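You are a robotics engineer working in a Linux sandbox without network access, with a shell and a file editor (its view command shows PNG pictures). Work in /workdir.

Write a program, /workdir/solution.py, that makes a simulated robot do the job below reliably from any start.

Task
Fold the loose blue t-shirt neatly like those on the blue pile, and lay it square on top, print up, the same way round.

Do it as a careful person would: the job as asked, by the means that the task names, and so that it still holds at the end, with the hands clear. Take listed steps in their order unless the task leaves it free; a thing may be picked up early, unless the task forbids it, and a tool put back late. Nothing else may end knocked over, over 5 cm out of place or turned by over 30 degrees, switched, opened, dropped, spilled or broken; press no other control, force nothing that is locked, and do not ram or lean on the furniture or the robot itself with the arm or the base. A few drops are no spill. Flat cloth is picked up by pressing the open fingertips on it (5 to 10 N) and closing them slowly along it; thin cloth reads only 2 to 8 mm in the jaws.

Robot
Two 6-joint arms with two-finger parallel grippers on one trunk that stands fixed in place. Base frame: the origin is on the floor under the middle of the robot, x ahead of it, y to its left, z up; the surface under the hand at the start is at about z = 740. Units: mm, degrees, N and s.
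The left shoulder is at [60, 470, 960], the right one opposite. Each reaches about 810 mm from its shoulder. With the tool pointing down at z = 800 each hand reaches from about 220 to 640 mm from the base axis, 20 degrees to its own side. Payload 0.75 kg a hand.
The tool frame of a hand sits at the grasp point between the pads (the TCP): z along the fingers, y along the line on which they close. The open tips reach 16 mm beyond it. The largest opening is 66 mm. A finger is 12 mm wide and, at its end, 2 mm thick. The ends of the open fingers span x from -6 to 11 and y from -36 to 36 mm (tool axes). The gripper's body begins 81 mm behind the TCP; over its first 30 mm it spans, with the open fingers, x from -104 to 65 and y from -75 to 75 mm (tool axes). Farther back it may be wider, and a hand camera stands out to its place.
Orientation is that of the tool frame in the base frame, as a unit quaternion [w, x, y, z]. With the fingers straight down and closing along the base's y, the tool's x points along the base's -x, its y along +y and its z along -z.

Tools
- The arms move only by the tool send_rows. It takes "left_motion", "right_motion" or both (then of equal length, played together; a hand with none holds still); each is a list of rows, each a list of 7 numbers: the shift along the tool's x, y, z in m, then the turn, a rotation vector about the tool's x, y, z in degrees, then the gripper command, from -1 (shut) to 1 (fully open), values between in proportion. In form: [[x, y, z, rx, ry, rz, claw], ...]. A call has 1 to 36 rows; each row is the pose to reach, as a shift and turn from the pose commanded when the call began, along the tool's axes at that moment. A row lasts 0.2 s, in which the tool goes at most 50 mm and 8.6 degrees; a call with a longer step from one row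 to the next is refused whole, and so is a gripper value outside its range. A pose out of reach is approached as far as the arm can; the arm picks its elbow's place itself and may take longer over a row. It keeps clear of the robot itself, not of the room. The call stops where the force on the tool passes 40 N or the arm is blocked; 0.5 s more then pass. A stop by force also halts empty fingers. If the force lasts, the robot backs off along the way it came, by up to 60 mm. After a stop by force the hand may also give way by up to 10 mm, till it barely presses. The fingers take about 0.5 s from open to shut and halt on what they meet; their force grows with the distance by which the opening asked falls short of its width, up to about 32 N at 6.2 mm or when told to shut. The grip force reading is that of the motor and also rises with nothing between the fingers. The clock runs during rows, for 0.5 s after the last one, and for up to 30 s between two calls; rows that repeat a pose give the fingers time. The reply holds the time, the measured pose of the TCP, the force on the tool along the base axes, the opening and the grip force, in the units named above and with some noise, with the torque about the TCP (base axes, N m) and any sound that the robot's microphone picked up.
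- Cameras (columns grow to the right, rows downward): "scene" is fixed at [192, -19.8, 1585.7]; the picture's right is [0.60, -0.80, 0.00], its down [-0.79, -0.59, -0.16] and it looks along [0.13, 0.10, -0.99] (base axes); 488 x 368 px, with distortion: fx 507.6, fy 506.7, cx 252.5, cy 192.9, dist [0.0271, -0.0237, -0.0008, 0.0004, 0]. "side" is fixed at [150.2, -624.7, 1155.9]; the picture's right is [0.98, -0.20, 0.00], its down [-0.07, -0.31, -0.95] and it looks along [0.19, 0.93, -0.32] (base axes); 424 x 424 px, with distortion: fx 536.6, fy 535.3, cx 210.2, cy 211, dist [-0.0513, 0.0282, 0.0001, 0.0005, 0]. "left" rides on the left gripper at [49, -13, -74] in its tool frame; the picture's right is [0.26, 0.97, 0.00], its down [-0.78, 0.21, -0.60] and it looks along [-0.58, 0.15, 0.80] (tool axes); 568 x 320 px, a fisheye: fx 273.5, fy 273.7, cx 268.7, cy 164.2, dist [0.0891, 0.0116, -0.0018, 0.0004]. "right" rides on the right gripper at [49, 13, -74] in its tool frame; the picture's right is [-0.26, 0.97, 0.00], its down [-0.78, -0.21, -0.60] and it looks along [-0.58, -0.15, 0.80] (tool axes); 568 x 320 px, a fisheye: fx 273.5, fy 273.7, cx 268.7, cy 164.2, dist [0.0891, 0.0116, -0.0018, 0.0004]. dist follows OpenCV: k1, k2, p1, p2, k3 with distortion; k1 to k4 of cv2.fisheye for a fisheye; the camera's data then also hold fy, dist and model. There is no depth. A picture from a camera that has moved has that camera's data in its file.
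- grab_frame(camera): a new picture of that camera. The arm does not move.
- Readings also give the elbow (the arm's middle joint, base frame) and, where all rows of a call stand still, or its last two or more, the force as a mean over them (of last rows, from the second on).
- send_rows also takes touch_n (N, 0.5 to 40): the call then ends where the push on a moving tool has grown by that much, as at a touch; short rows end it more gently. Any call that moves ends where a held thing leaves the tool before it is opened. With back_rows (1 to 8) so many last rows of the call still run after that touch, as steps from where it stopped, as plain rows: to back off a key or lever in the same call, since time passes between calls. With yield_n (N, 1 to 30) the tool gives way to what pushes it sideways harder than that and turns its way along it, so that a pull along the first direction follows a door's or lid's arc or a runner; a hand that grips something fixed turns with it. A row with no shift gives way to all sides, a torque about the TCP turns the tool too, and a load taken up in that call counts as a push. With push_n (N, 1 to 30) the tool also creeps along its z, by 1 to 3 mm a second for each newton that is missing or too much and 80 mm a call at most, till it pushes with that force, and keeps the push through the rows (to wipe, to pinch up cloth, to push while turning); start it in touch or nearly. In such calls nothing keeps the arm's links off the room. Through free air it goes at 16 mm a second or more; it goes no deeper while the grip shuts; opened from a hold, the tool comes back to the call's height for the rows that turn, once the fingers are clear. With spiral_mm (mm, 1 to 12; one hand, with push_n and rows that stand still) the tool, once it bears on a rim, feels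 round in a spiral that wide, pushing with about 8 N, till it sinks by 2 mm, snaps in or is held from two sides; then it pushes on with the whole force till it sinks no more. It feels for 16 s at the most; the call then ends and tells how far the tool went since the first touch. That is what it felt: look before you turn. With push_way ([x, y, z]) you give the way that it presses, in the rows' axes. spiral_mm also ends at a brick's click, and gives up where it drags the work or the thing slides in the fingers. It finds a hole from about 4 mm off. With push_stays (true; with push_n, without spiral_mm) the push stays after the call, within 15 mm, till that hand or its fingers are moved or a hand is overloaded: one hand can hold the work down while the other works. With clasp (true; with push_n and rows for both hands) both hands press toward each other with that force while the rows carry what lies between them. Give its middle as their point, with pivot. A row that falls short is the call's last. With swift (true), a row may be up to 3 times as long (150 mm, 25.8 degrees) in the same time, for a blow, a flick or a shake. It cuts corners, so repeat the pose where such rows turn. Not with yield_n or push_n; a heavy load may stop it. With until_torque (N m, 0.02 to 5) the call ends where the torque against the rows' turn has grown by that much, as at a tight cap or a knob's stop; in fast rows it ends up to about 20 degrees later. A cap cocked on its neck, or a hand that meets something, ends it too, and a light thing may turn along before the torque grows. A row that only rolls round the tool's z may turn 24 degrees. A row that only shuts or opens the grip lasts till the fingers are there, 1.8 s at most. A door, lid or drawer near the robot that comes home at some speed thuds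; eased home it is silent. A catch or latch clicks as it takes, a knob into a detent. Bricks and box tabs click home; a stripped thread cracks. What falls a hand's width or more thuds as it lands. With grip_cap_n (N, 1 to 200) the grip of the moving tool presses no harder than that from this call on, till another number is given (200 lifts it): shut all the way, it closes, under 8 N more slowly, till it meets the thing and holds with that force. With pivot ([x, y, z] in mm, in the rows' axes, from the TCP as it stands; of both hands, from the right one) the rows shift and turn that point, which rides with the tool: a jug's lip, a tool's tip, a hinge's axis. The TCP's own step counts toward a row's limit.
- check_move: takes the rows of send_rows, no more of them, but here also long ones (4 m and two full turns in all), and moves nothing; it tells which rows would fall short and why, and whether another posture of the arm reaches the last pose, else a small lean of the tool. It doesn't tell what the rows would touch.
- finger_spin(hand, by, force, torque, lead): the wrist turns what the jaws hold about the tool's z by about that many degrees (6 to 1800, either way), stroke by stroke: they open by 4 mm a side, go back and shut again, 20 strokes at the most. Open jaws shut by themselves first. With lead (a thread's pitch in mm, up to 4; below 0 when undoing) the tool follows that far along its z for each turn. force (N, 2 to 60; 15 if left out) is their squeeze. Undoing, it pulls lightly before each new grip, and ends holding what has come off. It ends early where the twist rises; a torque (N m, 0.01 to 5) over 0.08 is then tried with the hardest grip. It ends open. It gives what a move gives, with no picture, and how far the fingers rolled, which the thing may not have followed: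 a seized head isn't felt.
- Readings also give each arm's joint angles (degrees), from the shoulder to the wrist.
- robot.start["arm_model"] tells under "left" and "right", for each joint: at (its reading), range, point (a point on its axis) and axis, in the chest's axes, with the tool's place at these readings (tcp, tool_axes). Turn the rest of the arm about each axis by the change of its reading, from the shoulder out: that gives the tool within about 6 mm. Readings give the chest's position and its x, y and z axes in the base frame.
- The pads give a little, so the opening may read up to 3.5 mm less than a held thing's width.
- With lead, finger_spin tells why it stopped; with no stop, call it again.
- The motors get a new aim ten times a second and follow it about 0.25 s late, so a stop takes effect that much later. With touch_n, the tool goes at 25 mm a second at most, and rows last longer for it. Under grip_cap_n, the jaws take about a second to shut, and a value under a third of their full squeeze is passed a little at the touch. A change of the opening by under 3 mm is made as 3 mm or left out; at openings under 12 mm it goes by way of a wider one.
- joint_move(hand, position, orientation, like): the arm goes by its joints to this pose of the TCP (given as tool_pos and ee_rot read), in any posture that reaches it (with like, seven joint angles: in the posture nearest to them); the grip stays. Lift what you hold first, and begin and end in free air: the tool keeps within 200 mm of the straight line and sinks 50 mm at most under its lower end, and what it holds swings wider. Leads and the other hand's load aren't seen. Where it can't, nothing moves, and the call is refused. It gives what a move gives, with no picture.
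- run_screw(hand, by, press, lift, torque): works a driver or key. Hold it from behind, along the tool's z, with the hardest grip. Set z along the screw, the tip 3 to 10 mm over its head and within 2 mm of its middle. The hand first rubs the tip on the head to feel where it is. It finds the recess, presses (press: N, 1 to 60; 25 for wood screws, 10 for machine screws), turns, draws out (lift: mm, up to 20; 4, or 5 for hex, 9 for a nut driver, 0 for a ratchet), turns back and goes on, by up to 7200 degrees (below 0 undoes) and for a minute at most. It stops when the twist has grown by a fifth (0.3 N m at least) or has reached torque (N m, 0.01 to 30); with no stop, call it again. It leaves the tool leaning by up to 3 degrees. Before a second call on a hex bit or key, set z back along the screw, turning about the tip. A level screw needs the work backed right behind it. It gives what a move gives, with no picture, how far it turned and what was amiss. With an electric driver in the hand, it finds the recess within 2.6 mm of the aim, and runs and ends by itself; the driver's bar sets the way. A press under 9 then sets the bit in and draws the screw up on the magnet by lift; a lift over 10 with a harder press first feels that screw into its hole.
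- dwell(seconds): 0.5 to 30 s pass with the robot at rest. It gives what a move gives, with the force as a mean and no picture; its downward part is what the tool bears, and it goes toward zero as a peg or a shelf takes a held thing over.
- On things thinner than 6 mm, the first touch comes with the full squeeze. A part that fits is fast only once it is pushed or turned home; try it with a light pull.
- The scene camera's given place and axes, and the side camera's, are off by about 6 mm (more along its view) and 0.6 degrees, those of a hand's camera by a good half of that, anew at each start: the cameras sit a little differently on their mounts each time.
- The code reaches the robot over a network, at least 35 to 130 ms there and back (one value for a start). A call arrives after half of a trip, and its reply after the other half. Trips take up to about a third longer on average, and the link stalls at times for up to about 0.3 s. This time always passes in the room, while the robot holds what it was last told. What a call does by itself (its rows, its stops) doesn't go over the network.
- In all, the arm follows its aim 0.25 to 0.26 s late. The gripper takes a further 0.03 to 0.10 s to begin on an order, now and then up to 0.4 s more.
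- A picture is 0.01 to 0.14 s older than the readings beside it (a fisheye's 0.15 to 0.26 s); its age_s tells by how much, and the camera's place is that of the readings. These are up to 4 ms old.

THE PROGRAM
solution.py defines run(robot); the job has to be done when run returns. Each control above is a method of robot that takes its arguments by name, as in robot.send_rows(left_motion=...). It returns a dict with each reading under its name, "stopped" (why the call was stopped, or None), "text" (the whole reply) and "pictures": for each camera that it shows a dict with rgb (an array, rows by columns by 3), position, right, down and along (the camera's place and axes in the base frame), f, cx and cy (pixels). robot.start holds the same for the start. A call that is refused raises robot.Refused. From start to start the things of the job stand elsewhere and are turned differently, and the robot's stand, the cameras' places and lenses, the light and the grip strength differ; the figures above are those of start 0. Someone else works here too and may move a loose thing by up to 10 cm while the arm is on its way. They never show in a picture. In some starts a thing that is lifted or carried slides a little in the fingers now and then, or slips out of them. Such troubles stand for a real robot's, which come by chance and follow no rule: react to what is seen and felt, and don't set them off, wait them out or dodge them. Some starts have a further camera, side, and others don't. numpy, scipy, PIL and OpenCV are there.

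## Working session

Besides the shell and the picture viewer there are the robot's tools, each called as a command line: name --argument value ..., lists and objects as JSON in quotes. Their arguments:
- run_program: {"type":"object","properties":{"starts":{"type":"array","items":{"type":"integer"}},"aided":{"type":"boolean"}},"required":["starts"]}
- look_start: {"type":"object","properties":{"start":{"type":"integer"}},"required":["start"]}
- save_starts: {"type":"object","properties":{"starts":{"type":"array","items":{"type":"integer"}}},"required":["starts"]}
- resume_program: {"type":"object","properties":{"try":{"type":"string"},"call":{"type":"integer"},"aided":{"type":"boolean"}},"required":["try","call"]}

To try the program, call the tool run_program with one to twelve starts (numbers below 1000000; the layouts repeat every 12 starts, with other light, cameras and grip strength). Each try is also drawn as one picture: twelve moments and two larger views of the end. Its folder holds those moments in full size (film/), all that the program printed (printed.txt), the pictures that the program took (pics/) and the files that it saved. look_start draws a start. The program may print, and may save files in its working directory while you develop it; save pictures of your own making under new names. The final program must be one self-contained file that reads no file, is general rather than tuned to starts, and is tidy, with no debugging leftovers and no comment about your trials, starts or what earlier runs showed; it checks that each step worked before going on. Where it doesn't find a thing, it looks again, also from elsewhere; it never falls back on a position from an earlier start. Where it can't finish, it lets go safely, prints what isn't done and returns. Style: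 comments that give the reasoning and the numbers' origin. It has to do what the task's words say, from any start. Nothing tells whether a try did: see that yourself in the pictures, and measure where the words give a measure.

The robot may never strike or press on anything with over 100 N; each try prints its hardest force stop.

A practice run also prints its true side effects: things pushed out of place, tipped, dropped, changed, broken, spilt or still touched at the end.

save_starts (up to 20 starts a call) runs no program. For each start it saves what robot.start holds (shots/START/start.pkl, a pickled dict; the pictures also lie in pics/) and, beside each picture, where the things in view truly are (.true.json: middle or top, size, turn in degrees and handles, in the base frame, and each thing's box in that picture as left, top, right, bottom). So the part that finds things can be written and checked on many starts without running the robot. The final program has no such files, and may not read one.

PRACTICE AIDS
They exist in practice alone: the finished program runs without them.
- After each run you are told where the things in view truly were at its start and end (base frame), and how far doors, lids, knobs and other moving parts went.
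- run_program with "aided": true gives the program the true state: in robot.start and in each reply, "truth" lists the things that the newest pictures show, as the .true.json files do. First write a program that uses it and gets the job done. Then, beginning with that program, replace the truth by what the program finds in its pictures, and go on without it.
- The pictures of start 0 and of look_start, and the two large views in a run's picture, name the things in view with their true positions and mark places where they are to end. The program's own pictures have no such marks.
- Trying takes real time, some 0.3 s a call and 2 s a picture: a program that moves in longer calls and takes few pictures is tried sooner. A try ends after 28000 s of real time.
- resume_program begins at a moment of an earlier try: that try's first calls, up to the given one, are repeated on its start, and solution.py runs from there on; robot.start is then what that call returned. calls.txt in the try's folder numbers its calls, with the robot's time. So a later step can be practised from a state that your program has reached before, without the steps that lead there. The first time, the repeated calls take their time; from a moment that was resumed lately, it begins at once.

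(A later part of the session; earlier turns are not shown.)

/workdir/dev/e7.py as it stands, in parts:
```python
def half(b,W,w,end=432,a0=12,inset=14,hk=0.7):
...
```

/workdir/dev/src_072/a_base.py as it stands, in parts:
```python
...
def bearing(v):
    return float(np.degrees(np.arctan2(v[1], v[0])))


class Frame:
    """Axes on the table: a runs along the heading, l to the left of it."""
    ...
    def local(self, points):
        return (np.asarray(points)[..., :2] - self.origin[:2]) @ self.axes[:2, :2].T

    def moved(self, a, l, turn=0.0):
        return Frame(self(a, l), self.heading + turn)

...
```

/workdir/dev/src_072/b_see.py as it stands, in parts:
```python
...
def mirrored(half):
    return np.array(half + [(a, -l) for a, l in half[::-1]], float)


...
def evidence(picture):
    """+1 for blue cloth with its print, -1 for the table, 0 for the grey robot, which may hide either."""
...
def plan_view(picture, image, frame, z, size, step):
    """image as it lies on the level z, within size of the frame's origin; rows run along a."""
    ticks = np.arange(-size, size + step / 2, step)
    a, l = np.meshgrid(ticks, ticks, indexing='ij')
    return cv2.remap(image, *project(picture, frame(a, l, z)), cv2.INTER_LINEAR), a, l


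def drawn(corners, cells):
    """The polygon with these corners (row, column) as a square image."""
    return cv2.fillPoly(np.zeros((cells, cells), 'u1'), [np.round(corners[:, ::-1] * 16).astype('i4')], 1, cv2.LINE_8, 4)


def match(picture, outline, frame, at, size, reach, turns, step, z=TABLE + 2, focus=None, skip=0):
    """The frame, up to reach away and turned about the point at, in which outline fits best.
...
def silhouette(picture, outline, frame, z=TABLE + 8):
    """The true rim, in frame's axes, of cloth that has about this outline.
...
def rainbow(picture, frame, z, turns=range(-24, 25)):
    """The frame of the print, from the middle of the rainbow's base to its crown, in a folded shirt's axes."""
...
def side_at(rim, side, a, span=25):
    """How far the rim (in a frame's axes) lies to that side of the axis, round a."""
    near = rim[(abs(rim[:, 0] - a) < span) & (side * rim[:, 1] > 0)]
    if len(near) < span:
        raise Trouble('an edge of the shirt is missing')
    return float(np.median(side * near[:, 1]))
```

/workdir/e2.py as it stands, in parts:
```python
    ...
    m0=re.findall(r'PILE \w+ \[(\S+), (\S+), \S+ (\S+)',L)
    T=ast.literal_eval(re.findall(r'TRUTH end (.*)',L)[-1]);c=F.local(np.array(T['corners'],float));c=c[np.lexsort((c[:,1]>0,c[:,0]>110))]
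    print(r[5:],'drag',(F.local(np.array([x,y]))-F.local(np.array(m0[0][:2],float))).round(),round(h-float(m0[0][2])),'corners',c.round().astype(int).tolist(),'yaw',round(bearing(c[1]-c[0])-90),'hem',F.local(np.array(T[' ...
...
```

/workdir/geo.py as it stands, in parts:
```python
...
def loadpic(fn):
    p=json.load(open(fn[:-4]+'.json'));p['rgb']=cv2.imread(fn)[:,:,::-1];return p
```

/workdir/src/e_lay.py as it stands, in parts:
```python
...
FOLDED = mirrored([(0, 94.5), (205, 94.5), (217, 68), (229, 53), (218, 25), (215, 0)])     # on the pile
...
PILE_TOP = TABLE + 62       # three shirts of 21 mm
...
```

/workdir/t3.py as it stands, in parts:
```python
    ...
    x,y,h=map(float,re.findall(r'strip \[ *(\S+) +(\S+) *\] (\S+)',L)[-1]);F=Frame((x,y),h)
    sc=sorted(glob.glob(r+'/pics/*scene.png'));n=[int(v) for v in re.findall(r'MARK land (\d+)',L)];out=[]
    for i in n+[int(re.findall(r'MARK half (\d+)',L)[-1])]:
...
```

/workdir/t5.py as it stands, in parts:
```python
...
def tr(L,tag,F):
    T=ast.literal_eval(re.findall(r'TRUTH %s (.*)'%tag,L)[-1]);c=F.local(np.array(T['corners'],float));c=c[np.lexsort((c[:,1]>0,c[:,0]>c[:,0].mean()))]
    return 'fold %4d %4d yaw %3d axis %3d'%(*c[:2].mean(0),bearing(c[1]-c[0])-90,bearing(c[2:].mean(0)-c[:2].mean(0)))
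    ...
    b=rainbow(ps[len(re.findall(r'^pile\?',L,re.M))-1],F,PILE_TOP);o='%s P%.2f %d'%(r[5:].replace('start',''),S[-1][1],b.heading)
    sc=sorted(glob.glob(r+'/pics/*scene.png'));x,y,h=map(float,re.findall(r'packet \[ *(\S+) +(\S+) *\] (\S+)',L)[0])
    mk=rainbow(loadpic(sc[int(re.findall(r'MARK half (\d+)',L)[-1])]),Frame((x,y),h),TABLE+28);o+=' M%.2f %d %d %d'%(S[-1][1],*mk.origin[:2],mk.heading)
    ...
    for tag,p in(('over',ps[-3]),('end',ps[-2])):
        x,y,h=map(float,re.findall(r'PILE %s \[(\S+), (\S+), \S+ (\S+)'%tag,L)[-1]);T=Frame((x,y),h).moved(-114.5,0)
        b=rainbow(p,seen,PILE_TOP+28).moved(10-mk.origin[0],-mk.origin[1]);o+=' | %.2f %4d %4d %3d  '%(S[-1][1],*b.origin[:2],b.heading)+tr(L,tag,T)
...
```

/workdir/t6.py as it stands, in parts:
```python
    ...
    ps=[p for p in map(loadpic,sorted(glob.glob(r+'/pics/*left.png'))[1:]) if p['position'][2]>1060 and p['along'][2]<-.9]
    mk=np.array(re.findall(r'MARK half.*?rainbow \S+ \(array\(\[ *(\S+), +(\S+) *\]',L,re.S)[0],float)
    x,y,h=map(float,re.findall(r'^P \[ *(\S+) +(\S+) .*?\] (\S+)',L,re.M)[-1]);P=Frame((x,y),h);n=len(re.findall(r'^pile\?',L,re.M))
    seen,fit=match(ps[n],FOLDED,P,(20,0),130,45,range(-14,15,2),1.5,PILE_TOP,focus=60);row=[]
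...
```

View /workdir/m.png

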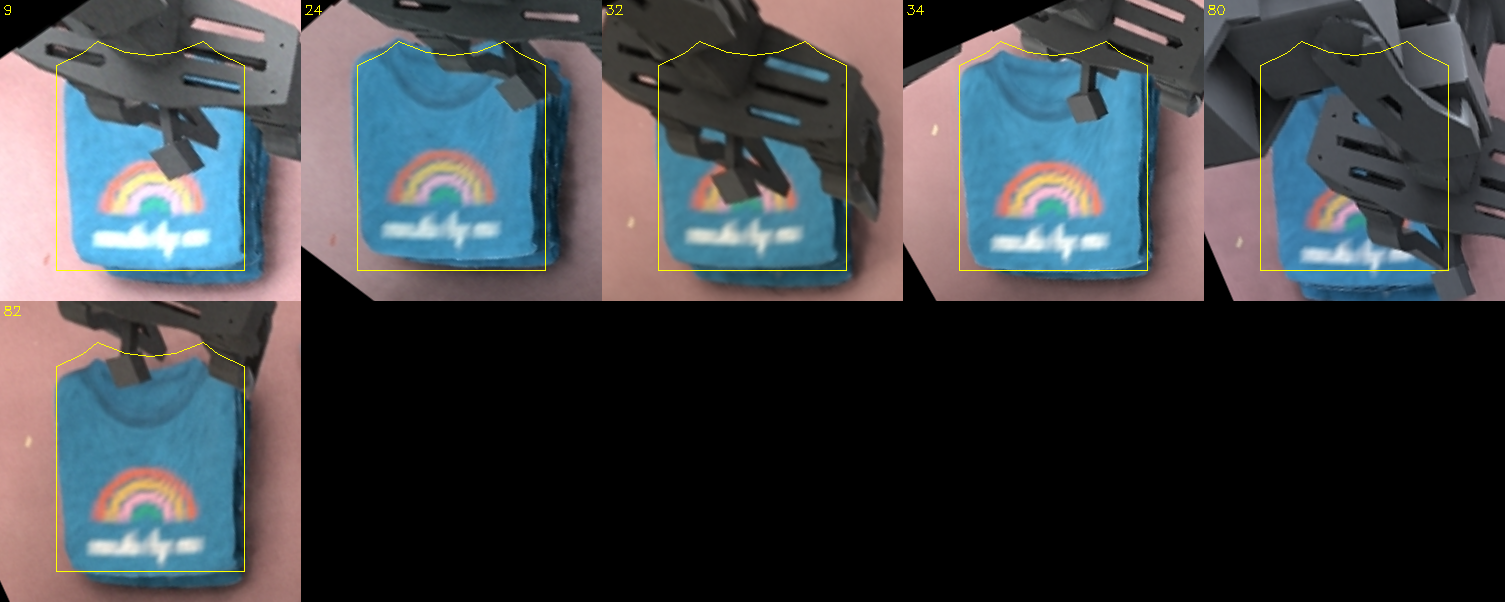

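```bash
cd /workdir && cat > t9.py <<'EOF'
# mean outline of the bare pile in top views
import glob,cv2,numpy as np,re,sys,ast
from geo import *
def log(*a):pass
exec(open('src/a_base.py').read());exec(open('src/b_see.py').read());exec(open('src/e_lay.py').read())
PILE=mirrored([(0,60),(4,78),(14,84),(196,91),(208,68),(219,52),(209,25),(206,0)])
acc=0;cnt=0;rgb=0
for r in sorted(glob.glob('runs/07[0-3]*')+glob.glob('runs/06[5-9]*')):
    try:L=open(r+'/log.txt').read()
    except:continue
    n=len(re.findall(r'^pile\?',L,re.M))
    if not n or not re.findall(r'^pile \[',L,re.M):continue
    ps=[p for p in map(loadpic,sorted(glob.glob(r+'/pics/*left.png'))[1:]) if p['position'][2]>1060 and p['along'][2]<-.9]
    if len(ps)<n:continue
    x,y,h=map(float,re.findall(r'^pile \[ *(\S+) +(\S+?)\] (\S+)',L,re.M)[-1]);P=Frame((x,y),h).moved(-115,0)
    p=ps[n-1]
    best=max(((match(p,PILE,P,(110,0),170,18,np.arange(-8,8.1),2,z),z) for z in range(760,815,8)),key=lambda t:t[0][1])
    (F,fit),z=best
    tr=re.findall(r'PILE pile \[(\S+), (\S+), \S+ (\S+)',L)[-1]
    print(r[5:],z,round(fit,3),'dh',round(F.heading-float(tr[2]),1),'d',(F(114.5,0)[:2]-np.array(tr[:2],float)).round())
    e=plan_view(p,evidence(p),F.moved(110,0),z,150,1)[0];acc=acc+e;cnt=cnt+abs(e)
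    rgb=rgb+plan_view(p,np.ascontiguousarray(p['rgb'][:,:,::-1]),F.moved(110,0),z,150,1)[0]*abs(e)[...,None]
m=acc/np.maximum(cnt,1e-3)>0
for a in (1,3,6,10,15,25,40,80,120,160,180,190,195,200,205,210,215):
    w=np.flatnonzero(m[a+40]);print(a,w.max()-150 if len(w) else 0,w.min()-150 if len(w) else 0,end=' | ')
print()
for l in (-75,-60,-50,-40,-20,0,20,40,50,60,75):
    w=np.flatnonzero(m[:,l+150]);print(l,w.min()-40,w.max()-40,end=' | ')
im=cv2.resize((rgb/np.maximum(cnt,1e-3)[...,None]).clip(0,255).astype('u1')[::-1,::-1],None,fx=2,fy=2)
cv2.polylines(im,[np.round(np.c_[150-PILE[:,1],260-PILE[:,0]]*2).astype('i4')],1,(0,255,255));cv2.imwrite('m.png',im)
EOF
python t9.py
```

```text
066_start16 808 0.993 dh 0.0 d [  5. -27.]
066_start17 800 0.993 dh 5.0 d [-8. -1.]
066_start18 792 0.992 dh 3.0 d [ 7. -5.]
066_start21 792 0.994 dh 3.0 d [ 12. -13.]
066_start22 808 0.993 dh 1.0 d [-19.   3.]
066_start31 792 0.994 dh 1.0 d [22.  4.]
067_start25 792 0.993 dh 1.0 d [ 5. 15.]
067_start26 792 0.99 dh -1.0 d [-8. 18.]
067_start28 808 0.981 dh 0.0 d [ 15. -30.]
067_start32 792 0.997 dh -3.0 d [ 9. 10.]
067_start35 792 0.992 dh 0.0 d [8. 1.]
067_start48 776 0.997 dh 4.0 d [-11.  16.]
068_start24 784 0.992 dh 4.0 d [-9. 24.]
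068_start27 800 0.996 dh 0.0 d [ 17. -20.]
068_start29 792 0.995 dh 2.0 d [-14.   2.]
068_start30 792 0.997 dh 3.0 d [ 9. -2.]
068_start33 808 0.996 dh 3.0 d [  7. -13.]
068_start34 792 0.998 dh 1.0 d [-17.   2.]
069_start27 800 0.995 dh 0.0 d [ 17. -20.]
069_start29 792 0.995 dh 4.0 d [-14.   2.]
069_start33 808 0.995 dh 1.0 d [ 12. -14.]
072_start24 784 0.995 dh 4.0 d [-10.  25.]
072_start27 800 0.996 dh -1.0 d [ 18. -23.]
072_start29 792 0.995 dh 4.0 d [-14.   2.]
072_start33 808 0.995 dh 2.0 d [  7. -13.]
072_start34 792 0.995 dh 2.0 d [-18.   3.]
073_start34 792 0.997 dh 1.0 d [-17.   2.]
073_start36 784 0.995 dh 4.0 d [-14.  21.]
073_start37 792 0.995 dh 2.0 d [ 1. 24.]
073_start38 776 0.989 dh -2.0 d [-7. 16.]
073_start40 808 0.986 dh 1.0 d [ 14. -29.]
073_start41 800 0.993 dh 3.0 d [-5. -7.]
1 56 -69 | 3 69 -76 | 6 78 -80 | 10 81 -83 | 15 83 -84 | 25 86 -85 | 40 86 -86 | 80 88 -88 | 120 90 -89 | 160 90 -89 | 180 91 -90 | 190 90 -90 | 195 89 -89 | 200 84 -82 | 205 74 -68 | 210 62 -58 | 215 55 -53 | 
-75 3 202 | -60 0 208 | -50 0 217 | -40 -1 217 | -20 -1 210 | 0 -2 208 | 20 -1 210 | 40 0 215 | 50 1 218 | 60 2 211 | 75 5 204 | 
```

View /workdir/m.png

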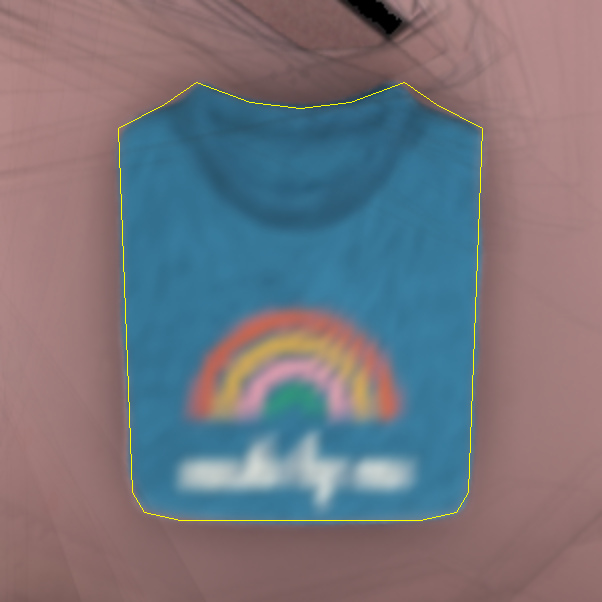

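```bash
cd /workdir && cat > t10.py <<'EOF'
import glob,cv2,numpy as np,re,sys,ast
from geo import *
def log(*a):pass
exec(open('src/a_base.py').read());exec(open('src/b_see.py').read());exec(open('src/e_lay.py').read())
PILE=mirrored([(0,60),(4,78),(14,84),(25,86),(196,91),(208,68),(219,52),(209,25),(206,0)]);RIM=PILE_TOP-8
def near_end(picture,frame):
    frame,fit=match(picture,PILE,frame,(15,0),130,45,range(-14,15,2),1.5,RIM,focus=50)
    for _ in range(2):
        rim=silhouette(picture,PILE,frame,RIM)
        end=rim[(abs(rim[:,1])<60)&(rim[:,0]<30)]
        slope,a=np.polyfit(end[:,1],end[:,0],1)
        w=[side_at(rim,s,a+22,8) for s in (1,-1)]
        frame=frame.moved(a,(w[0]-w[1])/2,-np.degrees(slope))
    return frame,fit,sum(w)
def truthin(L,tag):
    x,y,h=map(float,re.findall(r'PILE %s \[(\S+), (\S+), \S+ (\S+)'%tag,L)[-1 if tag=='end' else 0]);F=Frame((x,y),h).moved(-114.5,0)
    T=ast.literal_eval(re.findall(r'TRUTH %s (.*)'%tag,L)[-1 if tag=='end' else 0]);c=F.local(np.array(T['corners'],float));c=c[np.lexsort((c[:,1]>0,c[:,0]>c[:,0].mean()))]
    return c,h
ims=[];D=[]
for r in sorted(sum((glob.glob('runs/%s*'%q) for q in sys.argv[1].split(',')),[])):
    L=open(r+'/log.txt').read()
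    if 'TRUTH end' not in L or 'TRUTH over' not in L:continue
    ps=[p for p in map(loadpic,sorted(glob.glob(r+'/pics/*left.png'))[1:]) if p['position'][2]>1060 and p['along'][2]<-.9]
    mk=np.array(re.findall(r'MARK half.*?rainbow \S+ \(array\(\[ *(\S+), +(\S+) *\]',L,re.S)[0],float)
    x,y,h=map(float,re.findall(r'^P \[ *(\S+) +(\S+) .*?\] (\S+)',L,re.M)[-1]);P=Frame((x,y),h);n=len(re.findall(r'^pile\?',L,re.M))
    seen,fit,w=near_end(ps[n],P)
    F0=Frame((0,0),0);xx,yy,hh=map(float,re.findall(r'^pile \[ *(\S+) +(\S+?)\] (\S+)',L,re.M)[-1])
    F0,_=match(ps[n-1],PILE,Frame((xx,yy),hh).moved(-115,0),(110,0),170,18,np.arange(-8,8.1),2,RIM)
    camyaw=F0.heading-float(re.findall(r'PILE pile \[\S+ \S+ \S+ (\S+)',L)[-1])
    out=[]
    for tag,p in(('over',ps[n]),('end',ps[-2])):
        b=rainbow(p,seen,PILE_TOP+28).moved(4-mk[0],-mk[1]);c,h=truthin(L,tag)
        tn=(c[0]+c[1])/2;tf=(c[2]+c[3])/2
        out+=[b.origin[0]-tn[0],b.origin[1]-tn[1],b(200,0)[1]-tf[1],b.heading-bearing(tf-tn),b.heading-bearing(c[1]-c[0])+90]
        if tag=='over':dh=seen.heading-camyaw-h;t0=tn
    D.append(out+[dh]);print(r[5:].ljust(12),round(fit,2),round(w),'dh %5.1f'%dh,'true',t0.round(),'err',np.round(out[:5]).astype(int),np.round(out[5:]).astype(int))
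    p=ps[n];im=np.ascontiguousarray(plan_view(p,np.ascontiguousarray(p['rgb'][:,:,::-1]),seen.moved(100,0),RIM,125,1)[0][::-1,::-1])
    cv2.polylines(im,[np.round(np.c_[125-PILE[:,1],225-PILE[:,0]]).astype('i4')],1,(0,255,255));cv2.putText(im,r[5:],(3,14),0,0.45,(0,255,255),1);ims.append(im)
print(np.mean(D,0).round(1),np.std(D,0).round(1))
ims=ims[-18:]
while len(ims)%6:ims.append(ims[0]*0)
cv2.imwrite('m.png',np.vstack([np.hstack(ims[i:i+6]) for i in range(0,len(ims),6)]))
EOF
python t10.py 066,067,068,069,072,073
```

```text
066_start16  0.97 177 dh   0.4 true [72.  0.] err [ 2  5 23  5  6] [-3  7 19  3  2]
066_start17  0.99 171 dh  -0.8 true [73. 24.] err [-10   0  -2   0   1] [-17   7  -8  -5  -6]
066_start18  0.99 170 dh  -0.3 true [76.  3.] err [-8  3  7  1  3] [-4  9 -2 -4 -1]
066_start21  0.99 168 dh  -2.7 true [84. 15.] err [-3  5 11  1  3] [-3 10  4 -2  0]
066_start22  0.97 176 dh   1.1 true [ 80. -13.] err [  2  -3 -10  -2  -5] [ -3  -6 -21  -4  -4]
066_start31  0.99 168 dh  -0.9 true [75.  6.] err [-9  2 19  5  2] [-12   9  -4  -4  -1]
067_start25  0.98 168 dh   0.1 true [68. -7.] err [-2  5 -3 -2  1] [ -1  -3 -14  -3  -2]
067_start26  0.97 168 dh   0.3 true [57. -3.] err [-4  0  2  1 -1] [-6  0 10  2 -1]
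067_start28  0.98 178 dh  -0.4 true [74. -1.] err [ 5  5  0 -2 -2] [ 1  6 10  1  0]
067_start32  0.99 167 dh  -0.1 true [69. -2.] err [-15   0   6   1   3] [-11   4   4   0   2]
067_start35  0.99 170 dh  -0.7 true [ 77. -12.] err [-9  8 16  2  6] [-8 13 10 -1  3]
067_start48  0.99 162 dh   0.0 true [73.  4.] err [-15   2  -5  -3   1] [-16   4   2   0   3]
068_start27  0.99 171 dh  -0.1 true [72.  4.] err [-14   7  -1  -2  -1] [-14  22 -19 -12  -7]
068_start29  0.99 170 dh  -0.5 true [ 81. -13.] err [-9  5  5  0  0] [-14   7   1  -2  -5]
068_start30  0.99 168 dh   0.0 true [ 84. -17.] err [-8  4  4 -1  4] [-12  14  10  -1   0]
068_start33  0.99 174 dh  -2.8 true [74.  6.] err [-8 16  6 -3 -4] [ -8  22 -22 -13  -9]
068_start34  0.99 170 dh  -0.1 true [76.  3.] err [-10   1 -12  -4   2] [-7 15 -8 -6 -2]
069_start27  0.99 172 dh   0.7 true [ 61. -10.] err [-19   9 -30 -11 -11] [-15   9   2  -2   0]
069_start29  0.99 170 dh  -1.1 true [71.  7.] err [-11   3  -6  -3   0] [-17   7 -31 -11  -6]
069_start33  0.99 173 dh  -3.3 true [86. -7.] err [-10  10  41   9   4] [-14  11  11  -2  -6]
072_start24  0.99 166 dh  -1.7 true [74.  2.] err [-13   5  -9  -4  -1] [-13  -6 -14  -2   0]
072_start27  0.99 172 dh  -0.8 true [69. 11.] err [-13   6  -9  -5   0] [-18  17 -22 -11  -9]
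072_start29  0.99 170 dh  -0.4 true [85. 17.] err [-9  5 -6 -4 -3] [-11  12 -25 -11  -7]
072_start33  0.98 174 dh  -2.7 true [77. -1.] err [-9 15 15 -1  6] [-13  21  -6  -8  -3]
072_start34  0.99 170 dh  -0.2 true [ 80. -15.] err [ -9   2 -12  -5  -1] [-6 10 -7 -5 -4]
073_start34  0.97 171 dh  -0.1 true [ 68. -12.] err [-12   6 -15  -7   3] [-6 -3 -2  0  3]
073_start36  0.97 166 dh  -0.4 true [65.  1.] err [-14   7 -10  -5  -3] [-13   2  -1  -1  -1]
073_start37  0.96 168 dh   0.8 true [ 65. -11.] err [ -9   6 -12  -5   0] [-13  -6  -1   2   5]
073_start38  0.97 165 dh   0.3 true [58. -7.] err [-14   7  -9  -5   0] [-13   5  -4  -3   1]
073_start40  0.98 173 dh  -0.1 true [60. -8.] err [-9 10  3 -2  3] [-13  19  13  -1  -4]
073_start41  0.99 172 dh  -0.4 true [65. 18.] err [-8  4 -5 -2  0] [-8 -1  8  3  1]
[ -8.8   5.2   0.1  -1.8   0.5 -10.1   7.6  -3.5  -3.2  -1.9  -0.5] [ 5.2  4.  13.3  3.7  3.4  5.1  7.9 12.5  4.3  3.7  1.1]
```

View /workdir/m.png

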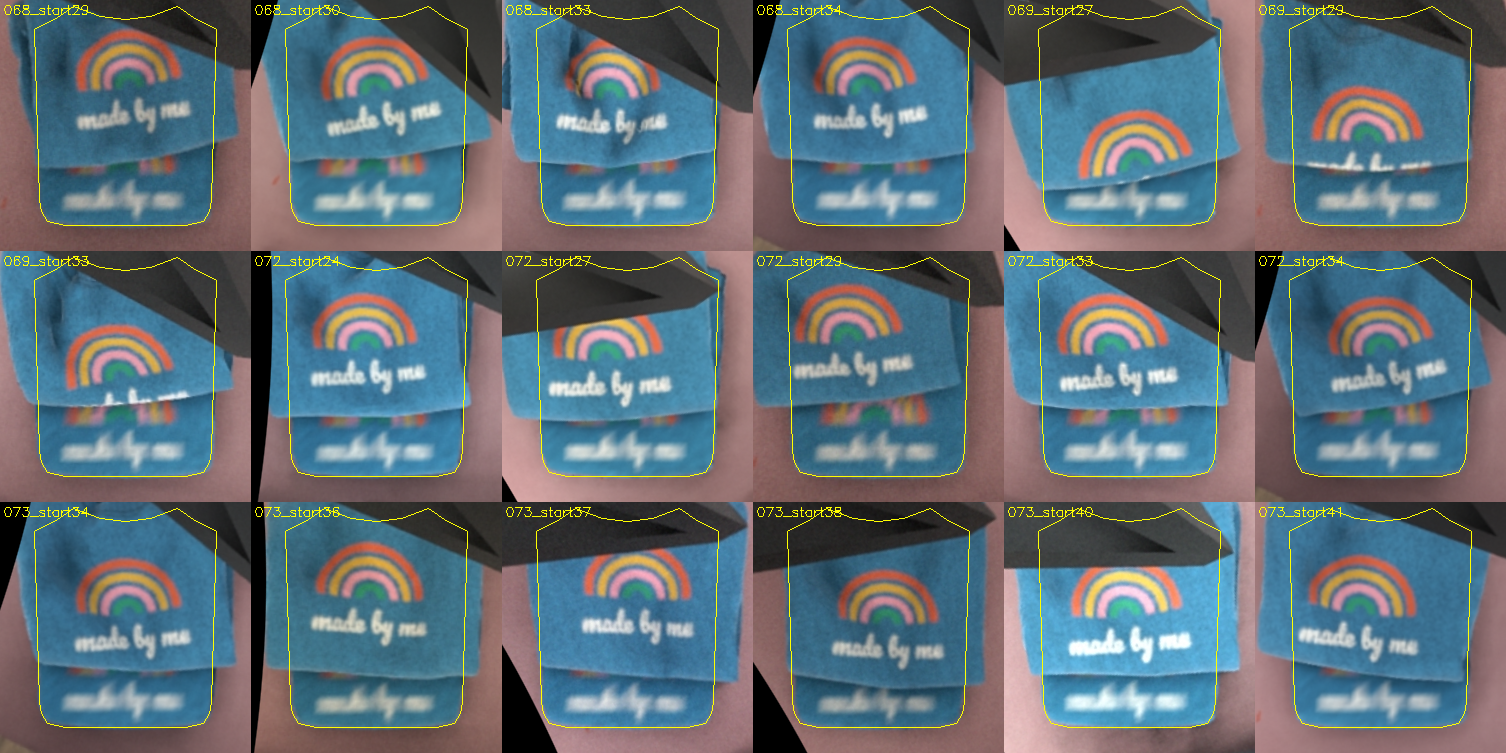

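```bash
cd /workdir && cat > t11.py <<'EOF'
exec(open('t10.py').read().split('ims=[];D=[]')[0])
def fit_out(pics,seen,b,outline,z=PILE_TOP+20,grow=4,wp=0.0):
    """b: print-based frame in seen's axes."""
    step=2;size=170;mid=seen.moved(*b(110,0)[:2]);tot=0
    for p in pics:
        ev,a,l=plan_view(p,evidence(p),mid,z,size,step)
        c=seen.local(np.array(p['position']));q=c+(PILE-c)*(p['position'][2]-z)/(p['position'][2]-RIM)
        pm=drawn((q-b(110,0)[:2]+size)/step,len(ev))>0
        pm=ndimage.binary_dilation(pm,iterations=grow)
        ev[pm&(ev>0)]=0;tot=tot+ev
    best=None
    for dt in np.arange(-12,12.1,1):
        for dl in np.arange(-24,24.1,2):
            g=Frame((0,dl),b.heading+dt).moved(-110,0)
            sh=drawn((g(*outline.T)[:,:2]+size)/step,len(tot))
            s=(tot*sh).sum()*step*step/len(pics)-wp*((g(55,0)[1]+b(110,0)[1]-b(55,0)[1]+4)**2/16+dt*dt/12)
            if best is None or s>best[0]:best=s,g
    return Frame(best[1].origin+b(110,0),best[1].heading)
ims=[];D=[]
for r in sorted(sum((glob.glob('runs/%s*'%q) for q in sys.argv[1].split(',')),[])):
    L=open(r+'/log.txt').read()
    if 'TRUTH end' not in L or 'TRUTH over' not in L:continue
    ps=[p for p in map(loadpic,sorted(glob.glob(r+'/pics/*left.png'))[1:]) if p['position'][2]>1060 and p['along'][2]<-.9]
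    m=re.findall(r'MARK half.*?rainbow \S+ \(array\(\[ *(\S+), +(\S+) *\]\), (\S+)\)',L,re.S)[0];mk=np.array(m,float)
    x,y,h=map(float,re.findall(r'^P \[ *(\S+) +(\S+) .*?\] (\S+)',L,re.M)[-1]);P=Frame((x,y),h);n=len(re.findall(r'^pile\?',L,re.M))
    seen,fit,w=near_end(ps[n],P)
    out=[]
    for tag,pp in(('over',[ps[n]]),('end',[ps[-2]]),('end',ps[-2:])):
        b=rainbow(pp[0],seen,PILE_TOP+28).moved(4-mk[0],-mk[1]);c,h=truthin(L,tag)
        tn=(c[0]+c[1])/2;tf=(c[2]+c[3])/2
        g=fit_out(pp,seen,b,FOLDED,wp=float(sys.argv[2]))
        out+=[b(0,0)[1]-tn[1],b(195,0)[1]-tf[1],g(0,0)[1]-tn[1],g(195,0)[1]-tf[1]]
        if len(pp)==int(sys.argv[3]) and (tag=='over' or len(pp)==2):
            p=pp[-1];z=PILE_TOP+20;im=np.ascontiguousarray(plan_view(p,np.ascontiguousarray(p['rgb'][:,:,::-1]),seen.moved(130,0),z,150,1.2)[0][::-1,::-1])
            for f,col in((b,(0,0,255)),(g,(0,255,255))):q=f(*FOLDED.T);cv2.polylines(im,[np.round(np.c_[150-q[:,1],280-q[:,0]]/1.2).astype('i4')],1,col)
            for q in c:cv2.circle(im,(int((150-q[1])/1.2),int((280-q[0])/1.2)),3,(0,255,0),-1)
            cv2.putText(im,r[5:],(3,14),0,0.45,(0,255,255),1);ims.append(im)
    D.append(out+[mk[2]]);print(r[5:].ljust(12),np.round(out).astype(int).reshape(3,4).tolist(),mk)
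D=np.array(D);print(np.mean(D,0).round(1),np.std(D,0).round(1),np.corrcoef(D[:,1]-D[:,0],D[:,-1])[0,1])
ims=ims[-18:]
while len(ims)%6:ims.append(ims[0]*0)
cv2.imwrite('m.png',np.vstack([np.hstack(ims[i:i+6]) for i in range(0,len(ims),6)]))
EOF
python t11.py 066,067,068,072,073 20 2
```

```text
066_start16  [[5, 22, 11, 1], [7, 20, 6, 9], [7, 20, 6, 9]] [ 42. -10.   6.]
066_start17  [[0, -2, 2, -17], [7, -7, 3, 3], [7, -7, 1, 1]] [50.  7.  4.]
066_start18  [[3, 7, -4, 23], [9, -1, 9, -1], [9, -1, 9, -1]] [35. -0.  2.]
066_start21  [[5, 11, 7, 3], [10, 5, 4, 6], [10, 5, 4, 2]] [36. -0.  0.]
066_start22  [[-3, -10, -6, 0], [-6, -21, -6, -18], [-6, -21, -4, -19]] [41. -0. -6.]
066_start31  [[2, 18, 9, -1], [9, -4, 3, 1], [9, -4, 1, -1]] [38. -6. -2.]
067_start25  [[5, -3, -3, -4], [-3, -14, 1, -7], [-3, -14, -1, -5]] [35. -2.  0.]
067_start26  [[0, 2, 0, 2], [0, 10, -2, 8], [0, 10, -2, 8]] [35. -0. -2.]
067_start28  [[5, 0, 9, 7], [6, 10, 2, 6], [6, 10, 2, 6]] [30. -0. -2.]
067_start32  [[0, 5, 10, -9], [4, 4, 2, 2], [4, 4, 4, 4]] [34.  1.  2.]
067_start35  [[8, 16, -1, 30], [13, 10, 1, 16], [13, 10, 7, -13]] [38. -8. -2.]
067_start48  [[2, -6, 14, -18], [4, 2, 6, -6], [4, 2, 8, -11]] [40. -0.  0.]
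068_start27  [[7, -1, 3, -2], [22, -18, 4, -9], [22, -18, 6, -7]] [60. -4.  0.]
068_start29  [[5, 4, -1, 5], [7, 1, -1, 14], [7, 1, 1, 2]] [68. -5.  2.]
068_start30  [[4, 3, -6, 32], [14, 11, 6, 13], [14, 11, 6, 10]] [60.  1.  2.]
068_start33  [[16, 6, 10, 7], [22, -21, 7, -6], [22, -21, 7, -3]] [65. -0.  2.]
068_start34  [[1, -12, -2, -2], [15, -8, 9, -14], [15, -8, 9, -14]] [72. -4.  0.]
072_start24  [[5, -9, 8, -29], [-6, -14, -4, 5], [-6, -14, -6, -7]] [70. -3. -2.]
072_start27  [[6, -9, 10, -9], [17, -21, 2, 1], [17, -21, 4, 3]] [62. -2.  0.]
072_start29  [[5, -7, 7, -18], [12, -24, 4, -15], [12, -24, 2, -17]] [64. -2. -4.]
072_start33  [[15, 15, 15, 8], [21, -5, 9, -3], [21, -5, 7, 2]] [60. -3. -2.]
072_start34  [[2, -13, -1, 1], [10, -7, 6, -4], [10, -7, 8, -2]] [60.  0. -2.]
073_start34  [[6, -15, -5, -2], [-3, -2, -1, 3], [-3, -2, 1, 2]] [62. -2.  2.]
073_start36  [[7, -10, 16, -7], [2, -2, -2, -2], [2, -2, 0, -14]] [80.  2.  1.]
073_start37  [[6, -12, 0, -14], [-6, -2, 9, -10], [-6, -2, 7, -12]] [76. -2.  1.]
073_start38  [[7, -9, -1, -3], [5, -5, 3, -7], [5, -5, 5, -5]] [66. -4. -1.]
073_start40  [[10, 3, 2, -16], [19, 14, 11, 2], [19, 14, 11, 2]] [62. -3.  1.]
073_start41  [[4, -4, 2, 1], [-1, 8, -4, 11], [-1, 8, -3, -8]] [62.  3. -1.]
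[ 4.9 -0.3  3.7 -1.2  7.4 -3.   3.2 -0.1  7.4 -3.   3.6 -3.2 -0. ] [ 4.   9.9  6.5 13.5  8.3 11.6  4.3  8.7  8.3 11.6  4.2  8.   2.4] 0.19801055125076641
```

View /workdir/m.png

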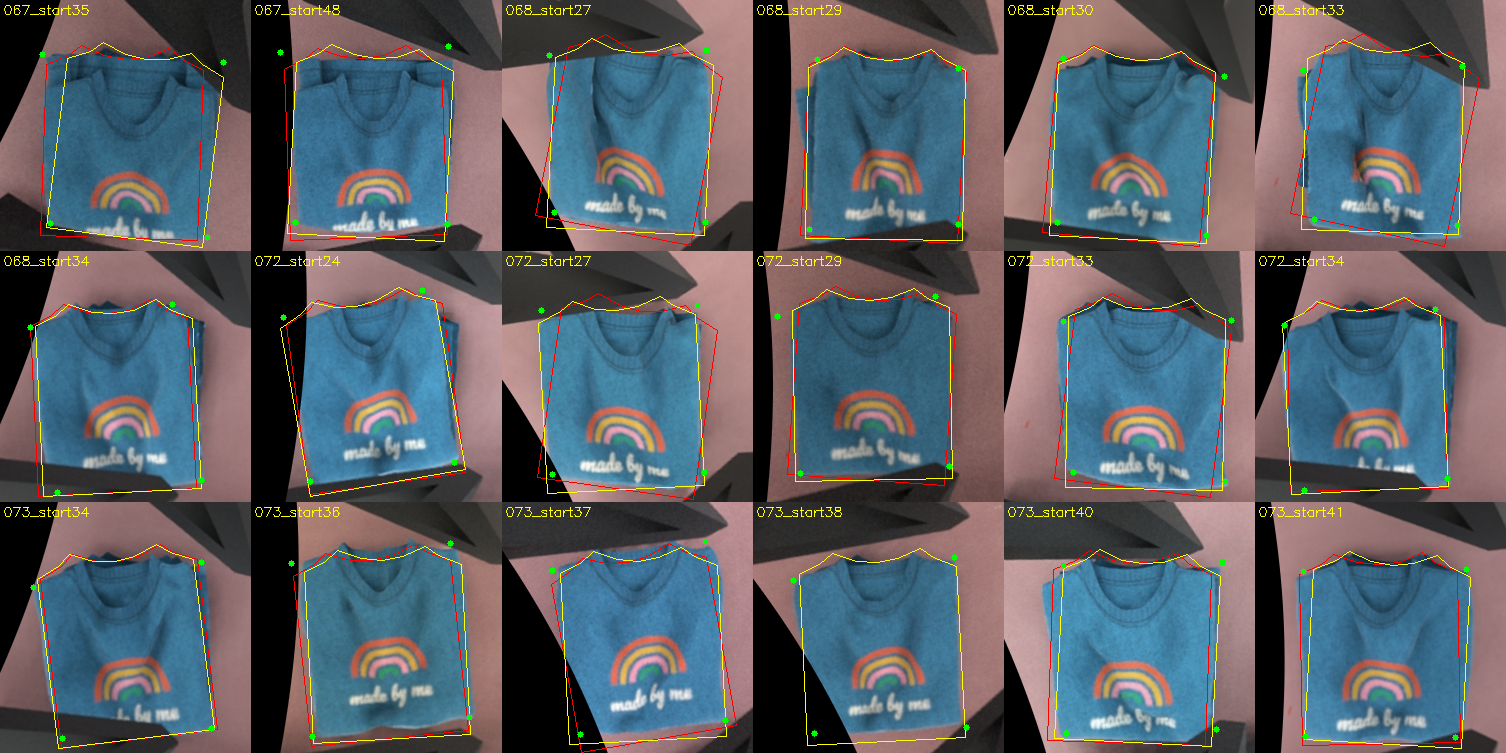

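```bash
cd /workdir && cat > t12.py <<'EOF'
exec(open('t10.py').read().split('ims=[];D=[]')[0])
D=[]
for r in sorted(sum((glob.glob('runs/%s*'%q) for q in sys.argv[1].split(',')),[])):
    L=open(r+'/log.txt').read()
    if 'TRUTH end' not in L or 'TRUTH over' not in L:continue
    o=[]
    for tag in('over','end'):
        c,h=truthin(L,tag);o+=[*(c[0]+c[1])/2,*(c[2]+c[3])/2]
    dr=re.findall(r'^draw (\S+) \[ *(\S+) +(\S+)',L,re.M)
    D.append(o);print(r[5:].ljust(12),np.round(o[:4]).astype(int),np.round(o[4:]).astype(int),dr,re.findall(r'^over.*lies (.*)',L,re.M))
print(np.mean(D,0).round(),np.std(D,0).round())
EOF
python t12.py 068,072,073; grep -A40 "^over" runs/073_start40/log.txt | cut -c1-420
```

```text
068_start27  [ 72   4 265  13] [ 19  -4 217  -1] [('-20', '-50.', '-6.')] ['[55.  2.] 4.0']
068_start29  [ 81 -13 270  14] [  8  -8 204 -12] [('-5', '-66.', '12.')] ['[ 71. -13.] 8.0']
068_start30  [ 84 -17 267  21] [  5  -4 199 -18] [('-5', '-74.', '18.')] ['[ 79. -19.] 12.0']
068_start33  [ 74   6 269  12] [ 13  -7 198  -4] [('-15', '-59.', '-12.')] ['[66. 14.] -2.0']
068_start34  [ 76   3 264  33] [ -3  -5 202  28] [('-20', '-60.', '-6.')] ['[64.  2.] 6.0']
072_start24  [ 74   2 265  26] [ 15  -7 216  28] [('-5', '-55.', '0.')] ['[61. -1.] 2.0']
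072_start27  [ 69  11 256  32] [ 13  -2 211   9] [('-25', '-51.', '-12.')] ['[56. 10.] 2.0']
072_start29  [ 85  17 264  46] [ 18   4 213  26] [('-35', '-74.', '-18.')] ['[76. 13.] 8.0']
072_start33  [ 77  -1 254  17] [  9 -25 196 -22] [('-30', '-67.', '-18.')] ['[71. 18.] 4.0']
072_start34  [ 80 -15 256  34] [  0   4 200  24] [('-5', '-66.', '18.')] ['[ 71. -19.] 12.0']
073_start34  [ 68 -12 254  19] [  2 -14 192   9] [('-10', '-54.', '0.')] ['[54.  1.] 3.0']
073_start36  [ 65   1 266   1] [ 10 -18 219   6] [('0', '-49.', '-12.')] ['[49. 11.] -5.0']
073_start37  [ 65 -11 264  -3] [  9 -31 215  -2] [('5', '-53.', '-6.')] ['[52.  7.] -4.0']
073_start38  [ 58  -7 248  -1] [  6 -15 200   5] [('10', '-42.', '0.')] ['[42.  2.] -3.0']
073_start40  [ 60  -8 250  13] [  5 -15 206 -17] [('-30', '-52.', '-12.'), ('-20', '-53.', '-6.')] ['[50.  8.] 5.0']
073_start41  [ 65  18 250  -2] [ -2   0 198  -6] [('0', '-55.', '-12.')] ['[55. 15.] -7.0']
[ 72.  -1. 260.  17.   8.  -9. 205.   3.] [ 8. 11.  7. 14.  6. 10.  8. 16.]
over [ 23. -16.   0.] -2 0.94 lies [50.  8.] 5.0
draw -30 [-52. -12.   0.]
  look left [ 15. -10.] -2 0.98 lag [ 1. -3.  3.] tilt 0.0 az 90.0 rise 0
  look left [2. 3.] -2 0.96 lag [-4. -6. -2.] tilt 0.0 az 90.0 rise 0
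  look left [-6.  1.] 0 0.93 lag [ 1. -2.  3.] tilt 0.0 az 90.0 rise 0
down t 158.6 | l [270. 452. 795.] e[ 7. -4.  7.] F[-10.   2.  30.] w54.0
  miss left [-4.  2.]
STOPPED stopped in row 1 (left hand): the force on the tool passed its limit at 40 N (the readings are from after the stop); the commanded pose is now the measured one time_s: 159.4 ; left_tool_pos: [279.2, 449.5, 819.2] ; left_ee_rot: [0.033, -0.613, 0.788, -0.046] ; left_contact_force: [-0.8, 0.1, 4.1] ; left_mean force: [-8.13, 1.64, 29.96] ; left_torque: [-0.01, -0.36, -0.07] ; left_gripper_width: 48.6 ; left_gra
STOP in shut
  look left [-8.  2.] 0 0.96 lag [-2. -2. -0.] tilt 0.0 az 90.0 rise -12
STOPPED stopped in row 4 (left hand): the force on the tool passed its limit at 40 N (the readings are from after the stop); the commanded pose is now the measured one time_s: 165.9 ; left_tool_pos: [265.2, 455.7, 816.1] ; left_ee_rot: [0.02, -0.615, 0.788, -0.026] ; left_contact_force: [-1.3, -0.9, 2.9] ; left_torque: [-0.02, -0.23, -0.11] ; left_gripper_width: 54.0 ; left_grasp_force: 0.1 ; left_joint angles: [3.3,
TROUBLE draw a move was stopped: stopped in row 4 (left hand): the force on the tool passed its limit at 40 N (the readings are from after the stop); the commanded pose is now the measured one
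rainbow 0.92 (array([110.,   8.]), 4.0)
lies [52.  6.] 4.0 [46. 49. 62. 59.]
draw -20 [-53.  -6.   0.]
  look left [ 14. -10.] 0 0.97 lag [ 2. -1.  2.] tilt 0.0 az 90.0 rise 0
  look left [2. 1.] 0 0.97 lag [-3. -3. -2.] tilt 0.0 az 90.0 rise 0
  look left [-5.  1.] 0 0.93 lag [2. 0. 3.] tilt 0.0 az 90.0 rise 0
down t 185.9 | l [272. 456. 795.] e[ 4. -0.  5.] F[-5.  2. 23.] w54.3
  miss left [0. 1.]
shut t 188.5 | l [272. 456. 795.] e[15. -2.  9.] F[ 2. -1. 20.] w3.3
drawn t 190.4 | l [223. 463. 814.] e[ 4. -1. -0.] F[ 8. -1. -4.] w2.4
SHORT ["left hand out of reach, approached as far as the arm can: row 3 (row 3: the arm would meet the robot's body; short by 6.0 mm and 0.0 degrees)"] {'left': (array([201., 468., 904.]), np.float64(0.0))}
SHORT ["left hand out of reach, approached as far as the arm can: row 1 (row 1: the arm would meet the robot's body; short by 17.0 mm and 0.0 degrees)"] {'left': (array([201., 468., 904.]), np.float64(0.0))}
SHORT ["left hand out of reach, approached as far as the arm can: row 1 (row 1: the arm would meet the robot's body; short by 20.0 mm and 0.0 degrees)"] {'left': (array([201., 468., 904.]), np.float64(0.0))}
rainbow 0.86 (array([48.,  4.]), -1.0)
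lies [-9.  9.] -1.0 [12.  9. 12. 14.]
MARK end 18
PILE end [340.0, 476.0, 792.0] -13.0
TRUTH end {'corners': [[405, 346, 810], [445, 532, 814], [247, 574, 820], [212, 398, 813]], 'top_z': 841, 'own_corners': [[436, 509, 809], [404, 366, 807], [355, 488, 815], [348, 468, 807]], 'neck': [428, 449, 811]}
```

```bash
cd /workdir && cat > t13.py <<'EOF'
import glob,cv2,numpy as np,re,sys,ast
from geo import *
def log(*a):pass
exec(open('src/a_base.py').read());exec(open('src/b_see.py').read())
ims=[]
for r in sys.argv[1].split(','):
    r='runs/'+r.replace('_','_start');L=open(r+'/log.txt').read()
    sc=sorted(glob.glob(r+'/pics/*scene.png'))[1:]
    x,y,h=map(float,re.findall(r'^strip \[ *(\S+) +(\S+?)\] (\S+)',L,re.M)[-1]);F=Frame((x,y),h)
    for n in re.findall(r'MARK land (\d+)',L):
        p=loadpic(sc[int(n)-1])
        im=np.ascontiguousarray(plan_view(p,np.ascontiguousarray(p['rgb'][:,:,::-1]),F.moved(170,0),755,150,1)[0][::-1,::-1])
        ev=plan_view(p,evidence(p),F.moved(170,0),755,150,1)[0][::-1,::-1]
        ims.append(np.vstack([im,np.repeat((ev*127+127).astype('u1')[...,None],3,2)]))
cv2.imwrite('m.png',np.hstack(ims))
EOF
python t13.py 073_36,073_37
```

```text
(no output)
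```

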